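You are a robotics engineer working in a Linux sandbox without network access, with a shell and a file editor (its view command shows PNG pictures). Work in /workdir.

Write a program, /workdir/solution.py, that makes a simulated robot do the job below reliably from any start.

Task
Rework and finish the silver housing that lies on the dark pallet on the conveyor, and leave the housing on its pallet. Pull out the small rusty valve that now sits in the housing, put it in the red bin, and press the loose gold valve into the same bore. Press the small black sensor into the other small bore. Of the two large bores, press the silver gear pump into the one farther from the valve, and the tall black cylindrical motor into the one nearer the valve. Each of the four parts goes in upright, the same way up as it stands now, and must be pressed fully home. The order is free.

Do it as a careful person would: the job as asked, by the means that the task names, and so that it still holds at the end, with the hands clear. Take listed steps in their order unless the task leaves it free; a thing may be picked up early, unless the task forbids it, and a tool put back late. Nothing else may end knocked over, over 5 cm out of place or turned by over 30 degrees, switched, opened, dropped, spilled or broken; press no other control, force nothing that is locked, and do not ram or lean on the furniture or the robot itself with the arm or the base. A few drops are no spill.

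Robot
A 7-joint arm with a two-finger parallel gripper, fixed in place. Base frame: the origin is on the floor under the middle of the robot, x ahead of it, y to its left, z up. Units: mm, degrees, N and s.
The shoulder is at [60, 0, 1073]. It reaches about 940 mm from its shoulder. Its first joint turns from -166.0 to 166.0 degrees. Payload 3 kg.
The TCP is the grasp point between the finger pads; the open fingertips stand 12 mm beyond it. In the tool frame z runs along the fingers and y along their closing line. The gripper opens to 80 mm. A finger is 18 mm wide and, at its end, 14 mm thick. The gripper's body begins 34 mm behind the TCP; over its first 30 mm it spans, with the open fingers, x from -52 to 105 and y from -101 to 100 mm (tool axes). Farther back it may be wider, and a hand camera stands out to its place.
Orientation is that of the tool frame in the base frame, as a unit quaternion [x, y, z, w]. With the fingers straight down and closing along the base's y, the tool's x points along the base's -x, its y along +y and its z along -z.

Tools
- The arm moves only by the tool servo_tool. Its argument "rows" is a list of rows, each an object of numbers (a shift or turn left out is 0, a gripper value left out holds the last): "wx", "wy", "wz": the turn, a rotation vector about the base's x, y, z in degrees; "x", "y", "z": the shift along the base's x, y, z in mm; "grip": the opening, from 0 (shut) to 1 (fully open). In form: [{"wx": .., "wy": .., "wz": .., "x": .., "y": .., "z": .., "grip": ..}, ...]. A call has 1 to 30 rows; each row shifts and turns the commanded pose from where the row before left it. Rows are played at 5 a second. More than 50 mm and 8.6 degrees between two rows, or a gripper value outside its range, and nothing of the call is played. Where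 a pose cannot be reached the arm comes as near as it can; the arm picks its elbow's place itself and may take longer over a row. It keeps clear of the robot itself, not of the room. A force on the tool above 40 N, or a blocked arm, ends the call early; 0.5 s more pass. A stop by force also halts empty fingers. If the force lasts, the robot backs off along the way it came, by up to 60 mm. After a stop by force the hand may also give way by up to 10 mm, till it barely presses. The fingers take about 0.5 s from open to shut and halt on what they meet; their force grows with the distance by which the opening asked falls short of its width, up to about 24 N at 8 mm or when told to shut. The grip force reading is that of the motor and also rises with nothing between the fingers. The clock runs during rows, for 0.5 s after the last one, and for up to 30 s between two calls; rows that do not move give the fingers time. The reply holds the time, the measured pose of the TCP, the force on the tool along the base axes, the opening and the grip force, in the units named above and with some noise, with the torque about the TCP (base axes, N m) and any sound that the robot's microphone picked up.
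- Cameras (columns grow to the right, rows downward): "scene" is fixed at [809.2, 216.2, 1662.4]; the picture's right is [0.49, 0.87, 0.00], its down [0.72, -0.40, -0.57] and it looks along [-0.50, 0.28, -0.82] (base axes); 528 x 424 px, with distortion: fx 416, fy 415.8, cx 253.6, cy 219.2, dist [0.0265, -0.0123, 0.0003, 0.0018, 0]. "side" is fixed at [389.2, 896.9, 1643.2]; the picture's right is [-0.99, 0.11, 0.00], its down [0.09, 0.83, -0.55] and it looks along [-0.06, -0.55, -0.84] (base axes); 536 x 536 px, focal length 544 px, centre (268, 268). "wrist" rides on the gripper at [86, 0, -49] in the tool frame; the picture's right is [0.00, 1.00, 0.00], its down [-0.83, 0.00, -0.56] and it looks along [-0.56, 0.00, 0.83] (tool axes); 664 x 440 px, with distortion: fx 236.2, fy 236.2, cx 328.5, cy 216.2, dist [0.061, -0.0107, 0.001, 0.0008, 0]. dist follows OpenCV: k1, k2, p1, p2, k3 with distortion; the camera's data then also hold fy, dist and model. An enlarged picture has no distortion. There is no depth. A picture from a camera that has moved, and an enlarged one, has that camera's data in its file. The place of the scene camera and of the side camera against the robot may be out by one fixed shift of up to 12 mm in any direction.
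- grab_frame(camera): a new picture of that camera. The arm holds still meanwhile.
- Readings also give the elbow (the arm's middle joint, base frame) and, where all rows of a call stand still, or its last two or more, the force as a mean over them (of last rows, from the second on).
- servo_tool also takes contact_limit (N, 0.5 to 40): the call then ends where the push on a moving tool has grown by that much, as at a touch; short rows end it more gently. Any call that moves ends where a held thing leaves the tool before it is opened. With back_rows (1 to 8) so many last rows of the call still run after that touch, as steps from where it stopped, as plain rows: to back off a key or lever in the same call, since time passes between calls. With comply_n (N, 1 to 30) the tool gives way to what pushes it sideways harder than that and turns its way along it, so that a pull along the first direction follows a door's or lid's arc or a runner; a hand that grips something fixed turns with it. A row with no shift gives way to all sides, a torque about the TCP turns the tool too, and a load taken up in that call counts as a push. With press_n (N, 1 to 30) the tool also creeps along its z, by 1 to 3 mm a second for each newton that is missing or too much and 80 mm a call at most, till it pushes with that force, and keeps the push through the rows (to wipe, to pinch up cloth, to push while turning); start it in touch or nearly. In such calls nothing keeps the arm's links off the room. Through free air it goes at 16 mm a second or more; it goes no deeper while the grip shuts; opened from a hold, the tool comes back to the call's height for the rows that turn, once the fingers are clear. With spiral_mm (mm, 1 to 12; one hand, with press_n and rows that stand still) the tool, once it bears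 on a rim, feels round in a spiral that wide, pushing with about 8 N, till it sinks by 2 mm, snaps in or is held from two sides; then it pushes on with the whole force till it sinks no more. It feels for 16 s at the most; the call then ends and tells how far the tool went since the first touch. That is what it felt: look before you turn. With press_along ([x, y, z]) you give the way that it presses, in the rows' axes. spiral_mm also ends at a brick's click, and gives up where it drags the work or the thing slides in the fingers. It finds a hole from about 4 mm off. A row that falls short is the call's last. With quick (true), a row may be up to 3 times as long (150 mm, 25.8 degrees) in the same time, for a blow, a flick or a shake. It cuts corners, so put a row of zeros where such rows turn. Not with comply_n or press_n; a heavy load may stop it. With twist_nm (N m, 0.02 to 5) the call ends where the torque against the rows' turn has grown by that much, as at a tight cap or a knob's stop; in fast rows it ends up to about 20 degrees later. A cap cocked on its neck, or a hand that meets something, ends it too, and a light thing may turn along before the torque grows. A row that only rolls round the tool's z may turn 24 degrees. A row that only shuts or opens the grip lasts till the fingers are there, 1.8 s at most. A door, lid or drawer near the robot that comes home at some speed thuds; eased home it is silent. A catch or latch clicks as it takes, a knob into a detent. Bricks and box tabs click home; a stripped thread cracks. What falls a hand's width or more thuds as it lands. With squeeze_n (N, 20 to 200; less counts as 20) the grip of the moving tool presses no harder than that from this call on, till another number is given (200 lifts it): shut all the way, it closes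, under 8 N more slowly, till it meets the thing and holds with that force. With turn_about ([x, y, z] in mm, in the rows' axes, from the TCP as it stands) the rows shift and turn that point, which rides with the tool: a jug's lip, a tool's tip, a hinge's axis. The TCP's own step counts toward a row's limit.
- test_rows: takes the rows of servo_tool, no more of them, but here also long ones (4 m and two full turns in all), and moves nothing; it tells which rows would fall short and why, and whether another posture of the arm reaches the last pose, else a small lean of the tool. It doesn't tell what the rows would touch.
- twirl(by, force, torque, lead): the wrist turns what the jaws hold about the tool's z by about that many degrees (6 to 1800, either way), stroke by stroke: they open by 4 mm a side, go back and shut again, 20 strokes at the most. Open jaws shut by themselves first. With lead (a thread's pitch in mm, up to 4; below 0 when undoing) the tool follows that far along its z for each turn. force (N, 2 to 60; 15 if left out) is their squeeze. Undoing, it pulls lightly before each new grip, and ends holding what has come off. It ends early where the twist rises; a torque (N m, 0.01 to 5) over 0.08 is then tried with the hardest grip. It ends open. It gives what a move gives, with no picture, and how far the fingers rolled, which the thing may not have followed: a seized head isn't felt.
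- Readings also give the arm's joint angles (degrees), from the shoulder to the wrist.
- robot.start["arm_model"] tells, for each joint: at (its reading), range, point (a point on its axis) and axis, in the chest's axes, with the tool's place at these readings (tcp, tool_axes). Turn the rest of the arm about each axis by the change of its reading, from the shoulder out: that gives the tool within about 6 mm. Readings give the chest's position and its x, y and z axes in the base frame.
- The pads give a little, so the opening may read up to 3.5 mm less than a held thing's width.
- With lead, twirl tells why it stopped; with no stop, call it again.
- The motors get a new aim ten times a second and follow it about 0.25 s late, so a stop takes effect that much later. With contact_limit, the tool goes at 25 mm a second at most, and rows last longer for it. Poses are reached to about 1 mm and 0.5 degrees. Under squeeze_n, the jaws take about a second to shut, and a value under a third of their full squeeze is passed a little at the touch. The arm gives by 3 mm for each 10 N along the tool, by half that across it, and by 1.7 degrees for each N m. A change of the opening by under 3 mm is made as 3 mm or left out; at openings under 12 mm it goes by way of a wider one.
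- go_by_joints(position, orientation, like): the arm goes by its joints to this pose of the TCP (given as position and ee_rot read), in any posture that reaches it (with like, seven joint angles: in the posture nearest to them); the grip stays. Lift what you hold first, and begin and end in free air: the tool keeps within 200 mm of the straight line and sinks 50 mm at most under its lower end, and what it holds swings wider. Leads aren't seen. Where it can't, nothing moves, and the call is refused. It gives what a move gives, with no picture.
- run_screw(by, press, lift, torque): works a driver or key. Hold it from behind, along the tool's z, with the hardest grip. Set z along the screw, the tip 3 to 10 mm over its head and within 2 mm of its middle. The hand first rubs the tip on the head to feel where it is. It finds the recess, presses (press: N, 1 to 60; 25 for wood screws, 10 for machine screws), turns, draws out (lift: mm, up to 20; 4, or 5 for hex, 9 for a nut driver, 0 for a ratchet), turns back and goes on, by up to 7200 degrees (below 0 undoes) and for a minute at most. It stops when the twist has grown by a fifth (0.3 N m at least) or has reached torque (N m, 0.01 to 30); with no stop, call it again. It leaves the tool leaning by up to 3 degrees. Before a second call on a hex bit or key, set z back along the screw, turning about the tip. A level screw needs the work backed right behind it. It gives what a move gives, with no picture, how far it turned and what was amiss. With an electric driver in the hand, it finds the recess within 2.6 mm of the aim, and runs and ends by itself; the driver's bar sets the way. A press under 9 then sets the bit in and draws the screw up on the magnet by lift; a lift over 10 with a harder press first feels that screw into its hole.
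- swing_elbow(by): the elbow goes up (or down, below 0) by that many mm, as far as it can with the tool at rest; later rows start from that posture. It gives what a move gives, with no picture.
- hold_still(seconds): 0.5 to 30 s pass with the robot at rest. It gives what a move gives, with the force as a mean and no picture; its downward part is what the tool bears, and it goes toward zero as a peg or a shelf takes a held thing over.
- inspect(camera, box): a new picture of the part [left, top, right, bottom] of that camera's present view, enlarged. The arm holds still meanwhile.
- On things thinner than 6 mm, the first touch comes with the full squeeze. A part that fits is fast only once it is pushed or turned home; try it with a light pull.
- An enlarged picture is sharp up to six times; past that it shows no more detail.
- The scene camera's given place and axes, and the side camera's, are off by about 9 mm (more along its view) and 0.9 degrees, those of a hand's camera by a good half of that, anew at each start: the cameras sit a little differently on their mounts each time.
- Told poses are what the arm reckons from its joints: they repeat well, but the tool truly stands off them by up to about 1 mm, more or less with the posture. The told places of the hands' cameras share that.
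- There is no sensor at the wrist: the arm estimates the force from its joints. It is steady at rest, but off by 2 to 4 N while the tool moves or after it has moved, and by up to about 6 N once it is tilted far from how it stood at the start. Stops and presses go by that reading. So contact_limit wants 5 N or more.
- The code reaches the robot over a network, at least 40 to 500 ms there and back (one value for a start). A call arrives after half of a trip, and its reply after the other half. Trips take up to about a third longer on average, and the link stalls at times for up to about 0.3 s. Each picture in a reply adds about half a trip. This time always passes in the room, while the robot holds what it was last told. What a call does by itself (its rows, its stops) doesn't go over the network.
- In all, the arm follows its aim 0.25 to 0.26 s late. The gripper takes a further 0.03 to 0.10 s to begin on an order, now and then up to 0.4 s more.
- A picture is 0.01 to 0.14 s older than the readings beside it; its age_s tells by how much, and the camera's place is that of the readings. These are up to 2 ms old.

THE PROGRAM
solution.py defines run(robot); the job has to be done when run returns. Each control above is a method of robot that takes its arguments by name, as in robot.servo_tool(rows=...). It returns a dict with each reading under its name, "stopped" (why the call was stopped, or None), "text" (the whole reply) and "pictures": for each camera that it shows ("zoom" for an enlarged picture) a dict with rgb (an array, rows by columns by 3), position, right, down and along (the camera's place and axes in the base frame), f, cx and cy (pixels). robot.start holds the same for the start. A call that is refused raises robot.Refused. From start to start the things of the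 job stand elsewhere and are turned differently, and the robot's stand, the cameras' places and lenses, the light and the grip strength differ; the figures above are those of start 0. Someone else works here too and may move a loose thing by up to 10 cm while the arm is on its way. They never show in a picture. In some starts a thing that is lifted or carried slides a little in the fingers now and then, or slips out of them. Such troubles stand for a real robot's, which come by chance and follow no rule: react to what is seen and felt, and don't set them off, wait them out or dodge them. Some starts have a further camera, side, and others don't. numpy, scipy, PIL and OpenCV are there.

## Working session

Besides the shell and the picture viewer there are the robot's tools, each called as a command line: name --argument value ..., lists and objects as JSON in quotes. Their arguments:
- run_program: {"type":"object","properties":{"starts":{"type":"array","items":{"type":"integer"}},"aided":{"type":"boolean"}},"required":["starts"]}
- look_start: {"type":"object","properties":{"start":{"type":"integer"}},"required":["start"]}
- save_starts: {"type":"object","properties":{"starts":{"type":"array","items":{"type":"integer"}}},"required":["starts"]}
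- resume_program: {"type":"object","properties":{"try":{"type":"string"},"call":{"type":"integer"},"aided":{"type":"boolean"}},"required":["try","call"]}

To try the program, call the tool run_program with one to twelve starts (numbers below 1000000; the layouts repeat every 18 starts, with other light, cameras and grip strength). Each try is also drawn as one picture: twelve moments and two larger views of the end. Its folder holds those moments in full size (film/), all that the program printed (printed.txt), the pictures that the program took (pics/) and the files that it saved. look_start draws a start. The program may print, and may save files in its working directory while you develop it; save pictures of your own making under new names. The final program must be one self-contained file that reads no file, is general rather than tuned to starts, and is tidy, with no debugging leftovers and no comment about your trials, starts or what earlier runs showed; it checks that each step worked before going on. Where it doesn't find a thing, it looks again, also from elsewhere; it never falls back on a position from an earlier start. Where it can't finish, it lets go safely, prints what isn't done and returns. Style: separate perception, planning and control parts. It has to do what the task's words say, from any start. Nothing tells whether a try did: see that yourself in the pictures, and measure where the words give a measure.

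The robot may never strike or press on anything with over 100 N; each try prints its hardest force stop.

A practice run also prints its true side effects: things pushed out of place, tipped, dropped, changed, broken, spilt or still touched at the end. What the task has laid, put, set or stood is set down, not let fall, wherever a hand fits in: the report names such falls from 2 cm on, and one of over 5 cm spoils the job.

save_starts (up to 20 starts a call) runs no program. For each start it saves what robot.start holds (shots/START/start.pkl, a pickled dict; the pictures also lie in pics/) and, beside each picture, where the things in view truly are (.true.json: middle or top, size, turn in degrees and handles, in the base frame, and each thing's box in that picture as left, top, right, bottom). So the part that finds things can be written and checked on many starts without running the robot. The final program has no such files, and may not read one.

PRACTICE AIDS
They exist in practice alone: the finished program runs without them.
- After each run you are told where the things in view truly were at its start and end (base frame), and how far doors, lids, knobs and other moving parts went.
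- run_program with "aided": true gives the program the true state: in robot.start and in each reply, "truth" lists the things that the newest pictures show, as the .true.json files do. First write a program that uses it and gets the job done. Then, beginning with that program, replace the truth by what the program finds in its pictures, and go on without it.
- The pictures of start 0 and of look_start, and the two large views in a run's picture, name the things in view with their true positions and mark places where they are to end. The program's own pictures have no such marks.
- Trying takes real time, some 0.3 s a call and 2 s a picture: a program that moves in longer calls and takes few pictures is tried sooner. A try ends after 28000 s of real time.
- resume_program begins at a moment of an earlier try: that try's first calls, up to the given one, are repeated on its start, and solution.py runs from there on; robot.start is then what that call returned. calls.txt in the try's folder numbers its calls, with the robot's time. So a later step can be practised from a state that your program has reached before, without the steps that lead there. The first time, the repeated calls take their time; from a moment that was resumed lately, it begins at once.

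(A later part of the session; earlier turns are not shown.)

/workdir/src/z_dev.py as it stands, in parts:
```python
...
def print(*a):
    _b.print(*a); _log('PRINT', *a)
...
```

```bash
cd /workdir; for s in 100 111; do echo == $s; grep -v "sight_housing\|  housing\|sight_part\|  grip\|feel False\|cannot follow\|NEXT" runs/020_start$s/log.txt | cut -c1-175; done
```

```text
== 100
  33.8 calibrate 0.77 [291.  573.9 878.3] -45.11 [-2.7  6.7  0.2] [ 0.16 -0.45  0.11]
  43.1   bin 0.85 (248.5 -8.8 -66.0|y-161 l0.0) #1
  79.6   feel True [0.2 -35.6 60.8 az314.7 t-0.1 r-0.1] goal [-0.0 -36.0 52.0 az314.7 t-0.0 r0.0] [-1.1, -0.5, 3.3] 0.0
  80.7 touch None rise -1.2
  80.7 calibrate 0.77 [290.9 573.9 877.1] -44.94 [-3.   6.6  1.2] [ 0.3  -0.34 -0.03]
  80.7 move cost 0.7 True 20 35 [58.2 -34.4 64.0 az254.9 t-0.0 r0.0] [281.7 1.8 -19.3 az239.9 t-0.0 r0.0] cpu0.1
  95.6   !! [57.7 -34.7 91.6 az255.0 t-0.2 r-0.0] ['stopped in row 5: the held thing left the tool; the commanded pose is now the measured one']
  95.6 PRINT Setback: a move was stopped: stopped in row 5: the held thing left the tool; the commanded pose is now the measured one
 133.7   sight_fallen rusty valve 0.37 (-67.6 -97.9 32.0|y-14 l101.2) moved -1.0 err [-141.2   63.   -14.1] tilt 0 #13 cpu8.1
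 155.1   sight_fallen rusty valve 0.20 (192.7 -70.6 -19.9|y135 l101.6) moved -1.0 err [  56.9 -134.9  -66.2] tilt 0 #15 cpu8.5
 172.8   sight_fallen rusty valve 0.19 (0.8 -129.9 -28.9|y-113 l48.0) moved -1.0 err [-120.6  -20.2  -56.4] tilt 0 #17 cpu8.7
 189.4   sight_fallen rusty valve 0.24 (71.8 -156.3 -13.8|y153 l73.5) moved -1.0 err [-60.7 -80.3 -49.6] tilt 0 #19 cpu8.7
 209.2   sight_fallen rusty valve 0.18 (-240.9 123.8 -24.8|y79 l67.3) moved -1.0 err [-85.4 338.1 -58.4] tilt 0 #21 cpu8.8
 232.5   sight_fallen rusty valve 0.72 (57.6 -34.6 22.6|y59 l0.2) moved -1.0 err [1.3 0.6 2.2] tilt 0 #23 cpu8.6
 232.5 move cost 0.7 True 20 35 [57.6 -34.5 64.0 az254.5 t-0.0 r0.0] [281.6 1.3 -19.3 az239.5 t-0.0 r0.0] cpu0.1
 256.0   held 12 rusty valve 0.53 (56.6 -34.7 58.7|y60 l0.5) foot change [0. 0. 0.] err [0.5 1.4 1.3] tilt 0 #27 cpu0.2
 256.0 move cost 0.6 True 20 35 [56.3 -34.5 100.1 az254.8 t0.1 r-0.1] [281.5 1.5 -19.9 az239.8 t0.1 r-0.1] cpu0.0
 261.1   held 12 rusty valve 0.59 (282.7 1.2 67.6|y44 l0.7) foot change [-0.4  0.1 -2.9] err [1.1 0.5 1.1] tilt 1 #28 cpu0.2
 261.1   bin 0.69 (247.8 -10.4 -64.8|y-161 l0.0) #29
 267.2   feel True [281.7 1.9 -15.3 az240.7 t0.4 r-0.1] goal [281.9 1.7 -20.9 az240.5 t0.2 r-0.0] [-0.9, 1.0, 2.6] 19.4
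 294.8 move cost 0.2 True 20 35 [79.9 94.5 42.0 az195.4 t-0.0 r0.0] [58.0 -34.0 64.0 az195.4 t-0.0 r-0.0] cpu0.0
 307.8   !! [80.3 95.7 71.5 az195.3 t0.0 r0.1] ['stopped in row 6: the held thing left the tool; the commanded pose is now the measured one']
 307.8 PRINT Setback: a move was stopped: stopped in row 6: the held thing left the tool; the commanded pose is now the measured one
 344.3   sight_fallen gold valve 0.16 (325.5 4.0 -56.3|y174 l98.6) moved -1.0 err [  99.9 -255.1  -79.5] tilt 0 #40 cpu8.5
 364.9   sight_fallen gold valve 0.30 (-69.5 -100.3 -3.8|y26 l103.7) moved -1.0 err [-257.9  -46.1  -28.8] tilt 0 #42 cpu8.9
 381.9   sight_fallen gold valve 0.36 (107.9 -87.1 0.7|y34 l106.5) moved -1.0 err [-122.8 -161.9  -25.3] tilt 0 #44 cpu8.2
 400.2   sight_fallen gold valve 0.45 (281.7 2.1 -63.7|y-146 l1.8) moved -1.0 err [  77.1 -207.   -62.1] tilt 0 #46 cpu8.1
 424.4   sight_fallen gold valve 0.26 (-74.0 -30.1 39.3|y-161 l175.8) moved -1.0 err [-196.2   23.    -2. ] tilt 0 #48 cpu8.6
 446.4   sight_fallen gold valve 0.83 (80.7 95.6 -0.0|y0 l0.2) moved -1.0 err [1.4 1.3 1.6] tilt 0 #50 cpu8.6
 446.4 move cost 0.2 True 20 35 [80.5 95.5 42.0 az195.3 t-0.0 r0.0] [58.0 -34.0 64.0 az195.3 t0.0 r-0.0] cpu0.0
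 469.3   !! [81.0 95.8 74.0 az194.9 t-0.1 r-0.2] ['stopped in row 6: the held thing left the tool; the commanded pose is now the measured one']
 469.3 PRINT Setback: a move was stopped: stopped in row 6: the held thing left the tool; the commanded pose is now the measured one
 508.0   sight_fallen gold valve 0.26 (-83.2 -89.4 68.6|y18 l120.7) moved -1.0 err [-260.2  -23.8   37.8] tilt 0 #57 cpu8.1
 525.1   sight_fallen gold valve 0.25 (-56.7 -93.6 28.6|y79 l98.3) moved -1.0 err [-244.4  -50.3    5.6] tilt 0 #59 cpu9.1
 565.2 untwist from [71.6, -22.8, 1.0, 129.4, 11.7, 64.2, -205.2] [-0.1 -170.3 300.4 az454.2 t12.6 r6.1]
 571.6 UNTWISTED [89.3, -17.5, -11.5, 121.4, -3.4, 75.7, 34.2]
 596.1   sight_fallen gold valve 0.12 (-428.2 -140.6 27.4|y29 l99.4) moved -1.0 err [-538.3  209.     4. ] tilt 0 #61 cpu9.2
 621.1   sight_fallen gold valve 0.25 (38.3 -101.2 -3.4|y100 l100.1) moved -1.0 err [-181.3 -123.9  -27.1] tilt 0 #63 cpu8.9
 651.1   sight_fallen gold valve 0.17 (-403.1 -173.5 46.5|y150 l79.3) moved -1.0 err [-516.1  167.8   30.6] tilt 0 #65 cpu9.6
 684.1   sight_fallen gold valve 0.81 (79.7 94.9 0.3|y-1 l0.2) moved -1.0 err [1.3 0.7 1.9] tilt 0 #67 cpu8.7
 684.1 move cost 0.2 True 20 35 [79.6 94.9 42.0 az253.9 t-0.0 r0.0] [58.0 -34.0 64.0 az253.9 t0.0 r-0.0] cpu0.0
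 707.9   held 12 gold valve 0.59 (79.0 94.2 35.3|y179 l0.0) foot change [0. 0. 0.] err [0.4 1.6 0.9] tilt 1 #71 cpu0.2
 707.9 move cost 0.1 True 20 35 [78.8 94.3 77.2 az253.9 t-0.2 r-0.0] [57.7 -33.9 63.9 az253.9 t-0.2 r-0.0] cpu0.0
 711.9   held 12 gold valve 0.62 (57.0 -34.6 70.0|y179 l0.4) foot change [0. 0. 0.] err [0.9 1.1 0.6] tilt 0 #72 cpu0.2
 713.0   held 12 gold valve 0.66 (57.9 -32.9 64.7|y179 l0.2) foot change [0. 0. 0.] err [0.6 1.6 0.3] tilt 1 #73 cpu0.2
 722.2   feel True [57.7 -33.3 63.7 az253.9 t0.0 r-0.3] goal [57.7 -33.9 57.9 az253.9 t-0.2 r-0.0] [-1.2, -1.3, 2.2] 19.4
 722.2   held 12 gold valve 0.69 (57.9 -33.7 21.8|y179 l0.4) foot change [0. 0. 0.] err [1.3 1.2 0.4] tilt 0 #74 cpu0.2
 735.1   feel True [57.8 -33.4 76.8 az254.0 t0.1 r0.1] goal [58.0 -34.0 49.0 az253.9 t-0.0 r0.0] [-1.2, -3.0, 4.6] 0.0
 736.3 touch gold valve rise -0.2
 760.9 move cost 0.1 True 21 40 [76.9 -109.3 42.0 az205.1 t-0.0 r0.0] [-0.0 -36.0 64.0 az205.1 t-0.0 r-0.0] cpu0.0
 776.4   held 12 sensor 0.73 (76.2 -108.6 34.0|y160 l0.6) foot change [0. 0. 0.] err [1.  1.1 0.6] tilt 1 #81 cpu0.2
 776.4 move cost 0.1 True 21 40 [76.7 -109.0 76.1 az205.1 t-0.4 r-0.0] [0.6 -36.1 64.1 az205.1 t0.2 r-0.0] cpu0.0
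 780.2   held 12 sensor 0.76 (0.1 -35.4 69.8|y160 l0.1) foot change [0. 0. 0.] err [0.8 0.8 1.4] tilt 0 #82 cpu0.2
 781.2   held 12 sensor 0.76 (-0.3 -36.6 65.5|y160 l0.1) foot change [0. 0. 0.] err [0.7 1.2 1.1] tilt 0 #83 cpu0.2
 790.1   feel True [0.7 -34.9 64.1 az205.0 t0.4 r0.0] goal [0.6 -36.1 58.1 az205.1 t0.2 r-0.0] [-0.2, -0.3, 1.4] 22.0
 790.1   held 12 sensor 0.79 (0.1 -34.9 22.0|y160 l0.2) foot change [0. 0. 0.] err [1.7 1.3 0.6] tilt 0 #84 cpu0.2
 802.5   feel True [0.1 -35.4 87.1 az205.1 t-0.2 r-0.4] goal [-0.0 -36.0 59.0 az205.0 t-0.0 r0.0] [-1.0, 0.2, 2.7] 0.0
 803.6 touch sensor rise 0.1
 825.7 move cost 0.2 True 60 74 [-80.0 -94.8 56.0 az225.0 t-0.0 r0.0] [-45.0 5.0 78.0 az240.0 t-0.0 r-0.0] cpu0.0
 844.2   held 12 gear pump 0.64 (-80.3 -94.4 34.0|y-0 l0.8) foot change [0. 0. 0.] err [0.7 1.8 1.1] tilt 1 #91 cpu0.3
 844.2 move cost 0.2 True 60 74 [-80.7 -94.7 90.6 az225.1 t-0.1 r0.1] [-44.7 5.2 78.6 az240.1 t0.2 r-0.6] cpu0.0
 845.9   !! [-80.4 -94.7 126.4 az225.1 t-0.2 r0.1] ['stopped in row 3: the held thing left the tool; the commanded pose is now the measured one']
 845.9 PRINT Setback: a move was stopped: stopped in row 3: the held thing left the tool; the commanded pose is now the measured one
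 878.6   sight_fallen gear pump 0.20 (375.7 -90.7 -15.7|y95 l104.9) moved -1.0 err [ 301.3 -347.2  -66.1] tilt 0 #95 cpu28.5
 921.5   sight_fallen gear pump 0.26 (294.5 -90.2 -15.4|y-10 l106.3) moved -1.0 err [ 244.4 -289.5  -66.8] tilt 0 #97 cpu28.4
 963.6   sight_fallen gear pump 0.20 (-8.8 17.3 45.8|y158 l72.4) moved -1.0 err [159.3  57.3  18.3] tilt 0 #99 cpu30.2
1004.0   sight_fallen gear pump 0.74 (-83.2 -94.9 0.5|y180 l0.1) moved -1.0 err [1.1 1.3 1.6] tilt 0 #101 cpu25.4
1004.0 move cost 0.2 True 60 74 [-83.2 -94.8 56.0 az225.0 t-0.0 r0.0] [-45.0 5.0 78.0 az240.0 t-0.0 r-0.0] cpu0.0
1046.7   held 12 gear pump 0.66 (-83.4 -95.1 35.0|y-180 l0.5) foot change [0. 0. 0.] err [1.1 1.5 1.1] tilt 0 #105 cpu0.3
1046.7 move cost 0.2 True 60 74 [-83.1 -94.8 90.6 az225.3 t0.3 r0.0] [-44.7 4.9 77.6 az240.3 t-0.2 r0.1] cpu0.0
1050.7   held 12 gear pump 0.63 (-44.5 5.2 70.5|y-165 l0.4) foot change [0. 0. 0.] err [0.8 1.1 1.6] tilt 0 #106 cpu0.3
1052.6   held 12 gear pump 0.60 (-44.4 5.1 65.5|y-164 l0.3) foot change [0. 0. 0.] err [1.1 1.  1.6] tilt 0 #107 cpu0.3
1061.6   feel True [-44.5 6.1 77.8 az240.3 t-0.1 r0.1] goal [-44.7 4.9 71.6 az240.3 t-0.2 r0.1] [-1.0, -0.8, -2.4] 60.0
1061.6   held 12 gear pump 0.60 (-44.8 6.1 22.2|y-165 l0.1) foot change [0. 0. 0.] err [0.5 1.6 1.3] tilt 0 #108 cpu0.3
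1073.4   feel True [-45.3 5.5 116.1 az240.4 t0.1 r0.1] goal [-45.0 5.0 88.0 az240.3 t-0.0 r0.0] [-0.7, -2.7, 6.8] 0.0
1074.6 touch gear pump rise 0.1
1096.8 move cost 0.0 True 60 76 [-80.0 94.3 99.0 az225.5 t-0.0 r0.0] [35.0 18.0 121.0 az225.5 t-0.0 r0.0] cpu0.0
1112.3   held 12 motor 0.76 (-80.6 95.6 35.2|y61 l0.1) foot change [0. 0. 0.] err [-0.5 -0.3  0.8] tilt 0 #115 cpu0.2
1112.3 move cost 0.0 True 60 76 [-80.7 95.6 134.1 az225.5 t0.1 r0.2] [35.1 17.9 120.9 az225.5 t0.0 r0.1] cpu0.0
1117.2   held 12 motor 0.77 (34.4 18.1 124.4|y61 l0.0) foot change [0. 0. 0.] err [-0.  -0.6  1. ] tilt 0 #116 cpu0.2
1119.4   held 12 motor 0.74 (35.5 18.2 65.7|y60 l0.1) foot change [0. 0. 0.] err [-0.1 -0.3  1.3] tilt 0 #117 cpu0.2
1128.1   feel True [35.4 18.4 120.9 az225.4 t0.2 r0.3] goal [35.1 17.9 114.9 az225.5 t0.0 r0.1] [-0.1, 0.8, -2.3] 60.0
1128.1   held 12 motor 0.70 (35.6 18.2 22.0|y60 l0.3) foot change [0. 0. 0.] err [-0.7  0.2  0.6] tilt 0 #118 cpu0.2
1138.9   feel True [35.3 18.7 161.2 az225.4 t0.1 r-0.0] goal [35.0 18.0 133.0 az225.4 t-0.0 r0.0] [-2.1, -0.3, 5.0] 0.0
1140.2 touch motor rise 0.2
1162.7 PRINT The housing is finished.
== 111
  32.7 calibrate 0.74 [218.4 572.6 876.9] -44.97 [-0.8  1.9 -1.2] [0.25 0.08 0.06]
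  41.6   bin 0.83 (302.0 36.6 -66.0|y178 l0.0) #1
  78.9   feel True [0.1 -36.2 61.2 az315.0 t-0.0 r0.0] goal [-0.0 -36.0 52.0 az314.8 t-0.0 r0.0] [1.2, 1.0, 0.6] 0.0
  80.0 touch None rise -0.8
  80.0 calibrate 0.74 [218.4 572.5 876.1] -44.89 [-0.8  1.8 -0.5] [0.35 0.1  0.02]
  80.0 move cost 0.8 True 20 35 [58.2 -34.2 64.0 az195.2 t-0.0 r0.0] [337.1 35.0 -19.7 az225.2 t-0.0 r0.0] cpu0.2
 101.7   held 12 rusty valve 0.54 (56.5 -34.0 55.8|y0 l0.6) foot change [0. 0. 0.] err [-1.6  0.8  0.4] tilt 0 #9 cpu0.2
 101.7 move cost 0.7 True 20 35 [57.1 -34.4 97.9 az195.4 t0.0 r0.2] [337.9 34.9 -19.5 az225.4 t0.0 r0.2] cpu0.1
 107.6   held 12 rusty valve 0.52 (337.3 34.7 69.9|y30 l0.6) foot change [0. 0. 0.] err [-1.2 -0.7  0.5] tilt 1 #10 cpu0.2
 107.6   bin 0.69 (301.5 36.4 -65.2|y178 l0.0) #11
 146.1 move cost 0.2 True 20 35 [79.9 93.9 42.0 az195.2 t-0.0 r0.0] [58.0 -34.0 64.0 az195.2 t-0.0 r-0.0] cpu0.0
 162.3   held 12 gold valve 0.62 (79.0 94.8 35.2|y60 l0.0) foot change [0. 0. 0.] err [-0.7 -0.1 -0.2] tilt 0 #19 cpu0.2
 162.3 move cost 0.1 True 20 35 [79.4 94.5 77.1 az195.4 t-0.2 r0.0] [58.4 -34.3 63.9 az195.4 t-0.2 r0.0] cpu0.0
 164.0   !! [79.5 95.1 112.0 az195.4 t-0.2 r0.0] ['stopped in row 3: the held thing left the tool; the commanded pose is now the measured one']
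 164.0 PRINT Setback: a move was stopped: stopped in row 3: the held thing left the tool; the commanded pose is now the measured one
 197.1   sight_fallen gold valve 0.28 (87.0 -101.8 0.2|y24 l105.4) moved -1.0 err [-148.2 -159.7  -26.4] tilt 0 #23 cpu8.8
 215.2   sight_fallen gold valve 0.19 (294.7 -96.8 28.6|y25 l106.4) moved -1.0 err [   3.3 -302.9    1.7] tilt 0 #25 cpu8.8
 237.7   sight_fallen gold valve 0.20 (398.4 37.0 -33.1|y-79 l101.7) moved -1.0 err [ 197.7 -249.1  -58.3] tilt 0 #27 cpu8.5
 258.1   sight_fallen gold valve 0.28 (-76.2 -4.8 -5.4|y-61 l101.7) moved -1.0 err [-196.1   53.7  -30.7] tilt 0 #29 cpu6.6
 275.5   sight_fallen gold valve 0.19 (305.2 -133.1 26.7|y-60 l138.3) moved -1.0 err [  -4.9 -307.2  -10.3] tilt 0 #31 cpu7.7
 298.2   sight_fallen gold valve 0.76 (79.2 94.6 0.1|y120 l0.3) moved -1.0 err [-0.9 -0.   0.7] tilt 0 #33 cpu8.4
 298.2 move cost 0.2 True 20 35 [79.0 94.6 42.0 az255.0 t-0.0 r0.0] [58.0 -34.0 64.0 az255.0 t-0.0 r-0.0] cpu0.0
 323.2   held 12 gold valve 0.34 (79.2 94.8 34.7|y-61 l0.6) foot change [0. 0. 0.] err [-0.5 -0.9  2.3] tilt 0 #37 cpu0.2
 323.2   held 60 gold valve 0.55 (77.7 96.2 31.1|y-63 l1.3) foot change [-0.   2.1 -3.6] err [-0.4  1.5 -1.3] tilt 0 #38 cpu0.9
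 323.2 move cost 0.1 True 20 35 [79.3 94.8 76.6 az254.9 t0.1 r-0.5] [59.6 -36.4 67.4 az254.9 t-1.1 r0.1] cpu0.0
 328.4   held 12 gold valve 0.63 (58.0 -33.6 69.3|y-63 l0.4) foot change [0. 0. 0.] err [-0.4  1.9 -1.1] tilt 1 #39 cpu0.2
 329.4   held 12 gold valve 0.62 (57.8 -34.2 65.3|y-63 l0.4) foot change [0. 0. 0.] err [ 0.4  1.5 -1.1] tilt 1 #40 cpu0.2
 333.3   feel True [59.9 -36.2 93.7 az254.8 t-0.9 r-0.0] goal [59.6 -36.4 61.4 az254.9 t-1.1 r0.1] [1.1, 1.5, -1.3] 19.2
 333.3   held 12 gold valve 0.64 (58.3 -34.0 48.3|y-63 l0.3) foot change [0. 0. 0.] err [-0.4  2.4 -1.1] tilt 1 #41 cpu0.2
 340.9   feel True [60.6 -34.7 66.0 az254.8 t-0.7 r-0.0] goal [60.9 -35.2 61.4 az254.9 t-1.1 r0.1] [0.8, 0.4, 1.0] 19.2
 340.9   held 12 gold valve 0.45 (59.0 -32.6 20.5|y-63 l0.4) foot change [0. 0. 0.] err [ 0.1  2.  -1.9] tilt 1 #42 cpu0.2
 353.3   feel True [57.4 -33.2 77.3 az254.9 t-0.2 r-0.0] goal [58.0 -34.0 49.0 az254.8 t-0.0 r0.0] [-0.1, 1.0, 0.8] 0.0
 354.5 touch gold valve rise 0.3
 377.4 move cost 6.1 True 21 40 [-21.7 95.2 51.0 az305.1 t-40.0 r0.0] [-0.0 -36.0 73.0 az305.1 t-40.0 r-0.0] cpu0.0
 394.3   held 12 sensor 0.49 (-25.3 96.6 35.1|y170 l0.6) foot change [0. 0. 0.] err [-2.3  2.6 -0.3] tilt 2 #49 cpu0.2
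 394.3 move cost 0.2 True 21 40 [-24.4 96.1 85.9 az305.3 t-40.1 r0.3] [0.5 -36.2 72.8 az305.3 t-39.6 r0.1] cpu0.0
 399.4   held 12 sensor 0.47 (0.4 -35.1 146.0|y170 l0.2) foot change [0. 0. 0.] err [-2.1  2.4  0.6] tilt 1 #50 cpu0.2
 402.1   held 12 sensor 0.47 (-0.4 -35.4 65.4|y170 l0.2) foot change [0. 0. 0.] err [-1.8  2.6  0. ] tilt 1 #51 cpu0.2
 410.9   feel True [0.3 -36.5 72.8 az305.2 t-40.0 r0.1] goal [0.5 -36.2 66.8 az305.3 t-39.6 r0.1] [-0.1, 0.8, 0.5] 19.3
 410.9   held 12 sensor 0.29 (-0.5 -36.2 22.0|y171 l0.4) foot change [0. 0. 0.] err [-2.4  2.1 -0.4] tilt 1 #52 cpu0.2
 410.9   held 60 sensor 0.43 (-0.5 -36.2 22.0|y171 l0.4) foot change [0. 0. 0.] err [-2.4  2.1 -0.4] tilt 1 #53 cpu1.0
 426.1   feel True [-0.7 -35.2 87.3 az305.3 t0.1 r-0.1] goal [-0.0 -36.0 59.0 az305.3 t-0.0 r0.0] [0.9, 0.0, 2.3] 0.0
 427.3 touch sensor rise 0.3
 453.2 move cost 0.2 True 60 74 [-80.0 -94.9 56.0 az225.0 t-0.0 r0.0] [-45.0 5.0 78.0 az240.0 t-0.0 r-0.0] cpu0.0
 472.6   held 12 gear pump 0.62 (-81.4 -95.2 34.3|y0 l0.5) foot change [0. 0. 0.] err [-1.2  0.2 -0.6] tilt 0 #60 cpu0.3
 472.6 move cost 0.2 True 60 74 [-80.7 -94.8 90.9 az225.0 t0.2 r-0.1] [-44.6 5.2 78.6 az240.0 t-0.2 r0.2] cpu0.0
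 476.4   held 12 gear pump 0.60 (-44.7 5.3 70.0|y15 l0.4) foot change [0. 0. 0.] err [-0.8  0.2  0.1] tilt 0 #61 cpu0.4
 477.7   held 12 gear pump 0.61 (-45.1 5.0 65.5|y15 l0.2) foot change [0. 0. 0.] err [-1.  -0.3 -0.4] tilt 0 #62 cpu0.3
 486.7   feel True [-43.5 5.2 78.5 az240.0 t0.1 r0.4] goal [-44.6 5.2 72.6 az240.0 t-0.2 r0.2] [0.8, -0.7, -2.0] 60.1
 486.7   held 12 gear pump 0.61 (-43.7 4.8 21.9|y15 l0.3) foot change [0. 0. 0.] err [-1.2 -0.5 -0. ] tilt 0 #63 cpu0.3
 500.7   feel True [-45.7 4.6 116.1 az240.0 t-0.0 r0.4] goal [-45.0 5.0 88.0 az240.0 t-0.0 r0.0] [0.3, 0.4, 1.1] 0.0
 501.9 touch gear pump rise 0.1
 524.5 move cost 0.0 True 60 76 [-80.4 93.1 99.0 az225.0 t-0.0 r0.0] [35.0 18.0 121.0 az225.0 t0.0 r-0.0] cpu0.0
 541.5   held 12 motor 0.72 (-81.1 93.8 34.5|y60 l0.3) foot change [0. 0. 0.] err [-1.9 -1.1  0.1] tilt 0 #70 cpu0.2
 541.5 move cost 0.0 True 60 76 [-81.2 93.7 133.5 az224.8 t-0.0 r0.0] [35.2 18.2 121.0 az224.8 t0.2 r-0.2] cpu0.0
 546.4   held 12 motor 0.71 (35.5 17.6 123.2|y60 l0.3) foot change [0. 0. 0.] err [-1.7 -1.7 -0.2] tilt 0 #71 cpu0.2
 548.6   held 12 motor 0.71 (35.6 18.3 65.2|y60 l0.2) foot change [0. 0. 0.] err [-2.7 -1.3 -0.2] tilt 0 #72 cpu0.2
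 557.5   feel True [35.4 18.5 121.1 az224.8 t0.3 r-0.4] goal [35.2 18.2 115.0 az224.8 t0.2 r-0.2] [-0.1, -0.2, -5.4] 60.1
 557.5   held 12 motor 0.67 (34.8 18.0 22.1|y60 l0.3) foot change [0. 0. 0.] err [-2.3 -2.  -0.3] tilt 0 #73 cpu0.2
 568.1   feel True [34.5 18.6 161.1 az224.8 t0.1 r-0.0] goal [35.0 18.0 133.0 az224.8 t-0.0 r0.0] [0.4, -1.4, 2.8] 0.0
 569.3 touch motor rise 0.1
 590.5 PRINT The housing is finished.
```

View /workdir/runs/020_start100/film.png

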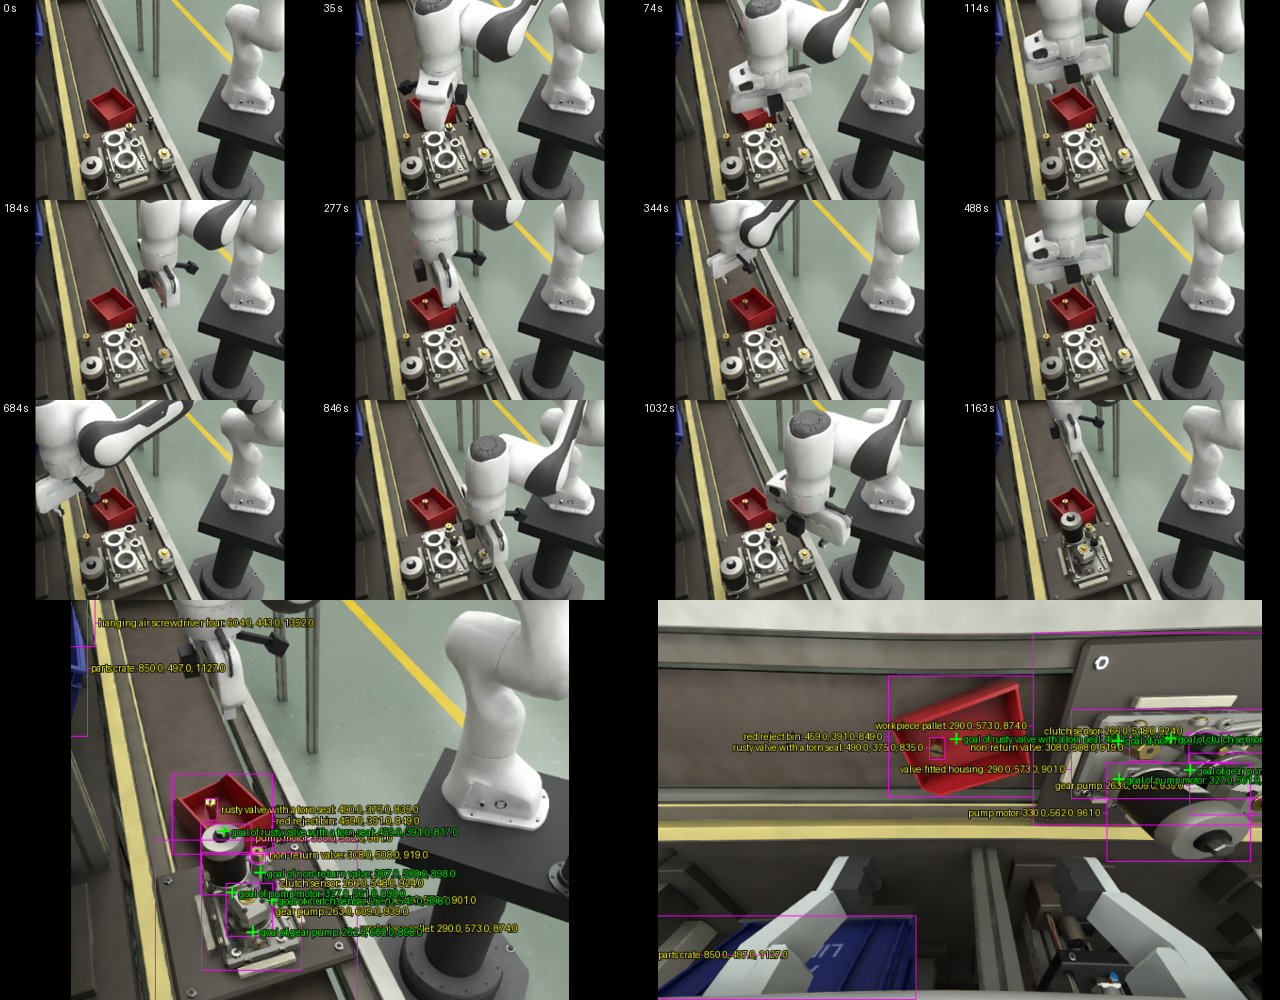

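```bash
cd /workdir && cat t18.py ev.sh; cat layouts.py | head -40; cat drops.py | head -30
```

```text
"""synthetic fallen poses: how many can be recovered?"""
from t9 import *
import copy
np.set_printoptions(suppress=True, precision=0)
def make():
    rng=np.random.default_rng(1); out=[]
    for st in range(18):
        w,d=world_of(st); waiting=[OLD_VALVE,*NEW_PARTS]
        while waiting:
            p=next_part(w,waiting); m=next(moves(w,p,grasps(w,p),job_targets(w,p,w.parts[p])))
            a,b=w.parts[p][:3,3],m.target[:3,3]; n=0
            for k in range(300):
                q=a+rng.uniform()*(b-a)+rng.normal(0,25,3); q=dropped(w,q[None])[0]
                lean=84 if p in (VALVE,OLD_VALVE) else 90
                f=spun(p,pose(turn=UP*rng.uniform(0,360))@pose(turn=(0,lean,0))@pose(turn=UP*(30 if lean==84 else 90)),q)[0]
                if p is SENSOR: f=at_height(f,q[2]+10)
                w2=replace(w,parts={**w.parts,p:f})
                cols=[c for c in w.obstacles(but=p) if c.top>q[2]+2]
                if room_for(p,f,cols) and not w2.in_bin(p):
                    out.append((st,p.name,{k.name:v for k,v in w2.parts.items()},[x.name for x in waiting])); n+=1
                    if n==(3 if p is OLD_VALVE else 2 if p in(VALVE,SENSOR) else 1): break
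            waiting.remove(p); w.parts[p]=m.target; pass
    pickle.dump(out,open('synth.pkl','wb'))
P={p.name:p for p in ALL_PARTS}
def solve(w,p):
    steps=[]
    for k in range(3):
        t0=time.time(); f=w.parts[p]; m=next(moves(w,p,grasps(p,f),all_targets(w,p,f)),None)
        if not m: return steps+['FAIL (%.0fs)'%(time.time()-t0)]
        st=tool_state(m.grasp.tool)
        steps.append('%s %.0f g%.0f t%.0f r%.0f (%.0fs)'%('job' if m.target.final else 'sta' if stands(m.target.frame) else 'lyi',m.cost,m.grasp.cost,st[4],st[5],time.time()-t0))
        if m.target.final: return steps
        w.parts[p]=m.target.frame
    return steps+['FAIL loop']
if __name__=='__main__':
    if sys.argv[1]=='make': make(); sys.exit()
    for i,(st,n,parts,waiting) in enumerate(pickle.load(open('synth.pkl','rb'))):
        if i%2!=int(sys.argv[1]) or (len(sys.argv)>2 and n not in sys.argv[2:]): continue
        w,d=world_of(st); p=P[n]; w.parts={P[k]:v for k,v in parts.items()}
        g=inverse(w.conveyor)@w.parts[p]; s=solve(w,p)
        if 'FAIL' in s[-1]:
            for o in NEW_PARTS:
                if o is not p and o.name in waiting and not (o is VALVE and w.in_bore(OLD_VALVE)): w.parts[o]=w.seat(w.bores[o])
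            s=['later']+solve(w,p)
        print(i,st,n,p.middle(g),'head %.0f'%bearing(g[:3,2]),'bin',carry(inverse(w.conveyor),w.bin[:3,3])[:2],s,flush=True)
export OMP_NUM_THREADS=1; (python t18.py 0 "$@" > p.txt &  python t18.py 1 "$@" > s.txt; wait); cat p.txt s.txt | sort -n > m.txt
for n in "rusty valve" "gold valve" sensor "gear pump" motor; do echo "$n: $(grep -c "$n" m.txt) cases, $(grep "$n" m.txt | grep -c FAIL) fail, $(grep "$n" m.txt | grep -c lyi) relaid, $(grep "$n" m.txt | grep -c sta) stood"; done
import pickle,json,numpy as np,sys
for s in map(int,sys.argv[1:]):
    d=pickle.load(open(f'shots/{s}/start.pkl','rb'))
    seen={}
    for c in ['scene','wrist','side']:
        try:
            for t in json.load(open(f'shots/{s}/pics/000_{c}.true.json'))['things']: seen[t['name']]=t
        except Exception as e: pass
    h=seen['motor bore of housing four four one six']; a=np.radians(h['yaw']); R=np.array([[np.cos(a),np.sin(a)],[-np.sin(a),np.cos(a)]])
    c=np.array(h['top'][:2])-R.T@[35,18]
    print('==',s,d['position'],d['chest position'][2],list(d['pictures']),c.round(),h['yaw'])
    o=''
    for n,t in sorted(seen.items()):
        if 'bore' in n : continue
        p=np.array(t.get('centre',t.get('top')))
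        o+=f"{n[:10]} {np.round(R@(p[:2]-c)).astype(int).tolist()} z{p[2]:.0f} y{t.get('yaw',0)-h['yaw']:.0f}; "
    print('   ',o)
import pickle, glob, numpy as np
from core import *
from t10 import mkview, draw, PARTS
NAMES={'rusty valve': 'rusty valve with a torn seal', 'gold valve': 'non-return valve', 'sensor': 'clutch sensor', 'gear pump': 'gear pump', 'motor': 'pump motor'}
def cases(pattern='runs/012_*'):
    for f in sorted(glob.glob(pattern+'/drops.pkl')):
        D=pickle.load(open(f,'rb'))
        for c in D['cases']:
            t=c['truth'].get(NAMES[c['part']])
            if not t: continue
            w=World(D['housing'],{PARTS[n]:fr for n,fr in c['known'].items()},D['bin']); w.assign_bores(SMALL_BORES[0])
            yield f.split('/')[1][9:],PARTS[c['part']],t,w,c,D
```

```bash
cd /workdir && time ./ev.sh && grep FAIL m.txt | cut -c1-150; cat t9.py
```

```text
from core import *
import pickle,json,time,sys
NAMES={OLD_VALVE:'rusty valve with a torn seal',VALVE:'non-return valve',SENSOR:'clutch sensor',PUMP:'gear pump',MOTOR:'pump motor'}
def world_of(st):
    d=pickle.load(open(f'shots/{st}/start.pkl','rb')); seen={}
    for c in d['pictures']:
        for t in json.load(open(f'shots/{st}/pics/000_{c}.true.json'))['things']: seen[t['name']]=t
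    H=np.array(seen['motor bore of housing four four one six']['top'])-[37.5,-12,22]
    w=World(upright(H,-45)); w.assign_bores(SMALL_BORES[0])
    for p,n in NAMES.items():
        t=seen[n]; w.parts[p]=upright([*t['centre'][:2],t['foot_top_z'][0]],t['yaw'])
    t=seen['red reject bin']; w.bin=upright([*t['centre'][:2],810],t['yaw']+90)
    return w,d
def tl(w,f):
    s=tool_state(f); return '[%.0f %.0f %.0f az%.0f t%.0f]'%(*carry(inverse(w.conveyor),s[:3]),*s[3:5])
if __name__=='__main__':
  for st in map(int,sys.argv[1:]):
    w,d=world_of(st); waiting=[OLD_VALVE,*NEW_PARTS]; print('\n==',st,len(calibration_poses(w)),len(survey_poses(w)),end='')
    while waiting:
        t=time.time(); p=next_part(w,waiting); t1=time.time()-t; m=next(moves(w,p,grasps(p,w.parts[p]),job_targets(w,p,w.parts[p])),None)
        print('  ',p.name,m and '%.1f t%.0f/%.0f'%(m.cost,tool_state(m.grasp.tool)[4],tool_state(m.release)[4]),end='')
        waiting.remove(p); w.parts[p]=m.target.framebash: ./ev.sh: Permission denied

real	0m0.000s
user	0m0.000s
sys	0m0.000s
```

```bash
cd /workdir && time bash ev.sh && grep FAIL m.txt | cut -c1-150
```

```text
rusty valve: 54 cases, 15 fail, 1 relaid, 0 stood
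gold valve: 36 cases, 1 fail, 10 relaid, 0 stood
sensor: 36 cases, 0 fail, 32 relaid, 0 stood
gear pump: 18 cases, 0 fail, 1 relaid, 0 stood
motor: 18 cases, 1 fail, 12 relaid, 0 stood
0 0 rusty valve [169.  17. -57.] head 157 bin [292.  18.] ['later', 'FAIL (2s)']
1 0 rusty valve [155. -11. -57.] head 139 bin [292.  18.] ['later', 'FAIL (2s)']
27 3 rusty valve [145.   3. -57.] head 133 bin [302.  36.] ['later', 'FAIL (2s)']
29 3 rusty valve [156.   0. -57.] head 121 bin [302.  36.] ['later', 'FAIL (2s)']
54 6 rusty valve [145. -43. -57.] head 80 bin [232.   5.] ['later', 'FAIL (2s)']
55 6 rusty valve [159. -16. -57.] head -113 bin [232.   5.] ['later', 'FAIL (2s)']
56 6 rusty valve [148. -29. -57.] head -27 bin [232.   5.] ['later', 'FAIL (2s)']
63 7 rusty valve [194. -67. -57.] head -179 bin [348.  -6.] ['later', 'FAIL (3s)']
90 10 rusty valve [152. -42. -57.] head -69 bin [249.  -9.] ['later', 'FAIL (2s)']
108 12 rusty valve [136.  -7. -57.] head 91 bin [349.  -6.] ['later', 'FAIL (2s)']
117 13 rusty valve [151.   9. -57.] head 126 bin [325.  -0.] ['later', 'FAIL (2s)']
118 13 rusty valve [150. -30. -57.] head -166 bin [325.  -0.] ['later', 'FAIL (2s)']
137 15 rusty valve [147.  63. -57.] head -97 bin [234.  -1.] ['later', 'FAIL (2s)']
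138 15 gold valve [ 28. -37.  33.] head -75 bin [234.  -1.] ['later', 'FAIL (2s)']
143 15 motor [-68. 120.  31.] head -153 bin [234.  -1.] ['later', 'FAIL (1s)']
154 17 rusty valve [151. -33. -57.] head -72 bin [259.  10.] ['later', 'FAIL (2s)']
155 17 rusty valve [148. -58. -57.] head -51 bin [259.  10.] ['later', 'FAIL (2s)']
real	5m11.814s
user	9m10.266s
sys	0m3.213s
```

```bash
cd /workdir && cat > st.py <<'EOF'
import re,glob,sys,numpy as np
from collections import defaultdict
T=defaultdict(list);F=defaultdict(list)
for pat in sys.argv[1:]:
  for f in glob.glob(pat+'/log.txt'):
    prev=''
    for l in open(f):
        m=re.search(r'sight_part (.*?) (-?\d\.\d\d) \((.*?)\|y(\S+) l(\S+)\) moved (\S+) err \[(.*?)\] tilt (\d+) (#\d+)',l)
        if m:
            e=np.linalg.norm(np.array(m[7].split(),float)); kind=('gen' if 'sight_fallen' in prev else 'exa')+('-stand' if float(m[5])<6 else '-lie')
            ok=e<5 and abs(float(m[5])-float(m[8]))<15
            (T if ok else F)[m[1],kind].append((float(m[2]),f.split('/')[1],m[9],m[3]))
        prev=l
for k in sorted(set(T)|set(F)):
    t=sorted(T[k]); f=sorted(F[k])[::-1]
    print(k,'true n',len(t),[x[0] for x in t[:6]],'p10/50',np.round(np.percentile([x[0] for x in t],[10,50]),2) if t else '','| false n',len(f),[x[0] for x in f[:8]])
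    if f and 'exa' in k[1]: print('      ',f[:3])
EOF
python st.py 'runs/019*' 'runs/020*' 'runs/016*'; grep -B1 "have not closed" runs/019*/log.txt | cut -c1-170
```

```text
('gear pump', 'exa-lie') true n 9 [0.36, 0.41, 0.41, 0.59, 0.6, 0.61] p10/50 [0.4 0.6] | false n 0 []
('gear pump', 'exa-stand') true n 259 [0.61, 0.62, 0.64, 0.64, 0.64, 0.65] p10/50 [0.7  0.74] | false n 144 [0.23, 0.23, 0.23, 0.22, 0.22, 0.22, 0.22, 0.22]
       [(0.23, '019_start35', '#337', '-46.0 2.7 22.0'), (0.23, '019_start35', '#229', '-46.6 2.3 22.0'), (0.23, '019_start35', '#128', '-46.1 2.6 22.0')]
('gear pump', 'gen-lie') true n 3 [0.5, 0.56, 0.57] p10/50 [0.51 0.56] | false n 37 [0.8, 0.36, 0.35, 0.32, 0.3, 0.29, 0.26, 0.25]
('gear pump', 'gen-stand') true n 2 [0.7, 0.73] p10/50 [0.7  0.72] | false n 0 []
('gold valve', 'exa-lie') true n 40 [0.41, 0.42, 0.42, 0.43, 0.43, 0.46] p10/50 [0.43 0.62] | false n 1 [0.38]
       [(0.38, '016_start20', '#54', '168.5 -32.0 -61.7')]
('gold valve', 'exa-stand') true n 241 [0.67, 0.67, 0.67, 0.69, 0.69, 0.7] p10/50 [0.73 0.82] | false n 0 []
('gold valve', 'gen-lie') true n 2 [0.63, 0.67] p10/50 [0.63 0.65] | false n 14 [0.3, 0.28, 0.27, 0.26, 0.26, 0.26, 0.26, 0.24]
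('gold valve', 'gen-stand') true n 5 [0.76, 0.76, 0.8, 0.82, 0.86] p10/50 [0.76 0.8 ] | false n 1 [0.51]
('motor', 'exa-lie') true n 25 [0.58, 0.65, 0.66, 0.67, 0.67, 0.67] p10/50 [0.66 0.74] | false n 13 [0.6, 0.6, 0.59, 0.56, 0.56, 0.54, 0.54, 0.42]
       [(0.6, '019_start35', '#308', '-108.5 144.4 43.0'), (0.6, '019_start35', '#198', '-108.0 145.5 43.0'), (0.59, '019_start35', '#363', '-108.4 144.9 43.0')]
('motor', 'exa-stand') true n 235 [0.6, 0.66, 0.69, 0.7, 0.7, 0.7] p10/50 [0.74 0.79] | false n 34 [0.13, 0.12, 0.1, 0.09, 0.08, 0.08, 0.07, 0.07]
       [(0.13, '016_start29', '#129', '34.2 10.9 22.0'), (0.12, '016_start29', '#121', '37.9 15.8 22.0'), (0.1, '016_start23', '#209', '38.3 14.2 22.0')]
('motor', 'gen-lie') true n 2 [0.55, 0.72] p10/50 [0.57 0.64] | false n 4 [0.33, 0.17, 0.17, 0.15]
('motor', 'gen-stand') true n 2 [0.78, 0.81] p10/50 [0.78 0.8 ] | false n 2 [0.07, 0.05]
('rusty valve', 'exa-lie') true n 43 [0.07, 0.11, 0.48, 0.52, 0.55, 0.57] p10/50 [0.55 0.6 ] | false n 3 [0.41, 0.24, 0.11]
       [(0.41, '016_start29', '#38', '259.8 -13.4 -45.2'), (0.24, '016_start29', '#28', '163.2 17.9 -61.2'), (0.11, '016_start29', '#29', '164.9 16.1 -61.2')]
('rusty valve', 'exa-stand') true n 76 [0.57, 0.59, 0.6, 0.6, 0.61, 0.63] p10/50 [0.65 0.72] | false n 0 []
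('rusty valve', 'gen-lie') true n 5 [0.46, 0.5, 0.56, 0.6, 0.6] p10/50 [0.48 0.56] | false n 10 [0.46, 0.42, 0.41, 0.36, 0.29, 0.26, 0.21, 0.19]
('rusty valve', 'gen-stand') true n 1 [0.69] p10/50 [0.69 0.69] | false n 0 []
('sensor', 'exa-lie') true n 56 [0.52, 0.54, 0.56, 0.56, 0.56, 0.59] p10/50 [0.6  0.75] | false n 6 [0.46, 0.37, 0.36, 0.33, 0.12, 0.07]
       [(0.46, '019_start35', '#430', '-113.8 170.9 54.2'), (0.37, '019_start35', '#429', '-120.5 169.2 54.2'), (0.36, '019_start35', '#457', '-113.8 171.8 54.2')]
('sensor', 'exa-stand') true n 210 [0.61, 0.62, 0.62, 0.62, 0.63, 0.63] p10/50 [0.67 0.72] | false n 98 [0.24, 0.24, 0.23, 0.23, 0.23, 0.23, 0.22, 0.22]
       [(0.24, '019_start35', '#482', '-0.6 -42.6 22.0'), (0.24, '019_start35', '#307', '-0.7 -42.6 22.0'), (0.23, '019_start35', '#497', '-0.5 -42.4 22.0')]
('sensor', 'gen-lie') true n 2 [0.5, 0.63] p10/50 [0.51 0.56] | false n 38 [0.71, 0.67, 0.62, 0.57, 0.54, 0.49, 0.49, 0.46]
('sensor', 'gen-stand') true n 2 [0.65, 0.67] p10/50 [0.65 0.66] | false n 0 []
runs/019_start20/log.txt- 545.0   grip 0 28.3 [-1.3 122.2 16.4 az195.4 t7.2 r-0.2]
runs/019_start20/log.txt: 546.4 PRINT Setback: the fingers have not closed on the sensor as planned
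--
runs/019_start20/log.txt- 599.5   grip 0 28.3 [-5.0 124.3 16.0 az196.5 t7.3 r-0.1]
runs/019_start20/log.txt: 600.7 PRINT Setback: the fingers have not closed on the sensor as planned
--
runs/019_start20/log.txt- 649.6   grip 0 23.4 [-6.3 113.3 27.4 az318.9 t-20.1 r-9.3]
runs/019_start20/log.txt: 652.1 PRINT Setback: the fingers have not closed on the sensor as planned
--
runs/019_start20/log.txt- 713.5   grip 0 28.3 [-8.0 111.4 25.8 az183.7 t19.8 r-9.7]
runs/019_start20/log.txt: 714.7 PRINT Setback: the fingers have not closed on the sensor as planned
--
runs/019_start23/log.txt- 200.7   grip 0 13.7 [359.0 40.9 -46.0 az293.9 t-0.2 r10.0]
runs/019_start23/log.txt: 201.8 PRINT Setback: the fingers have not closed on the rusty valve as planned
```

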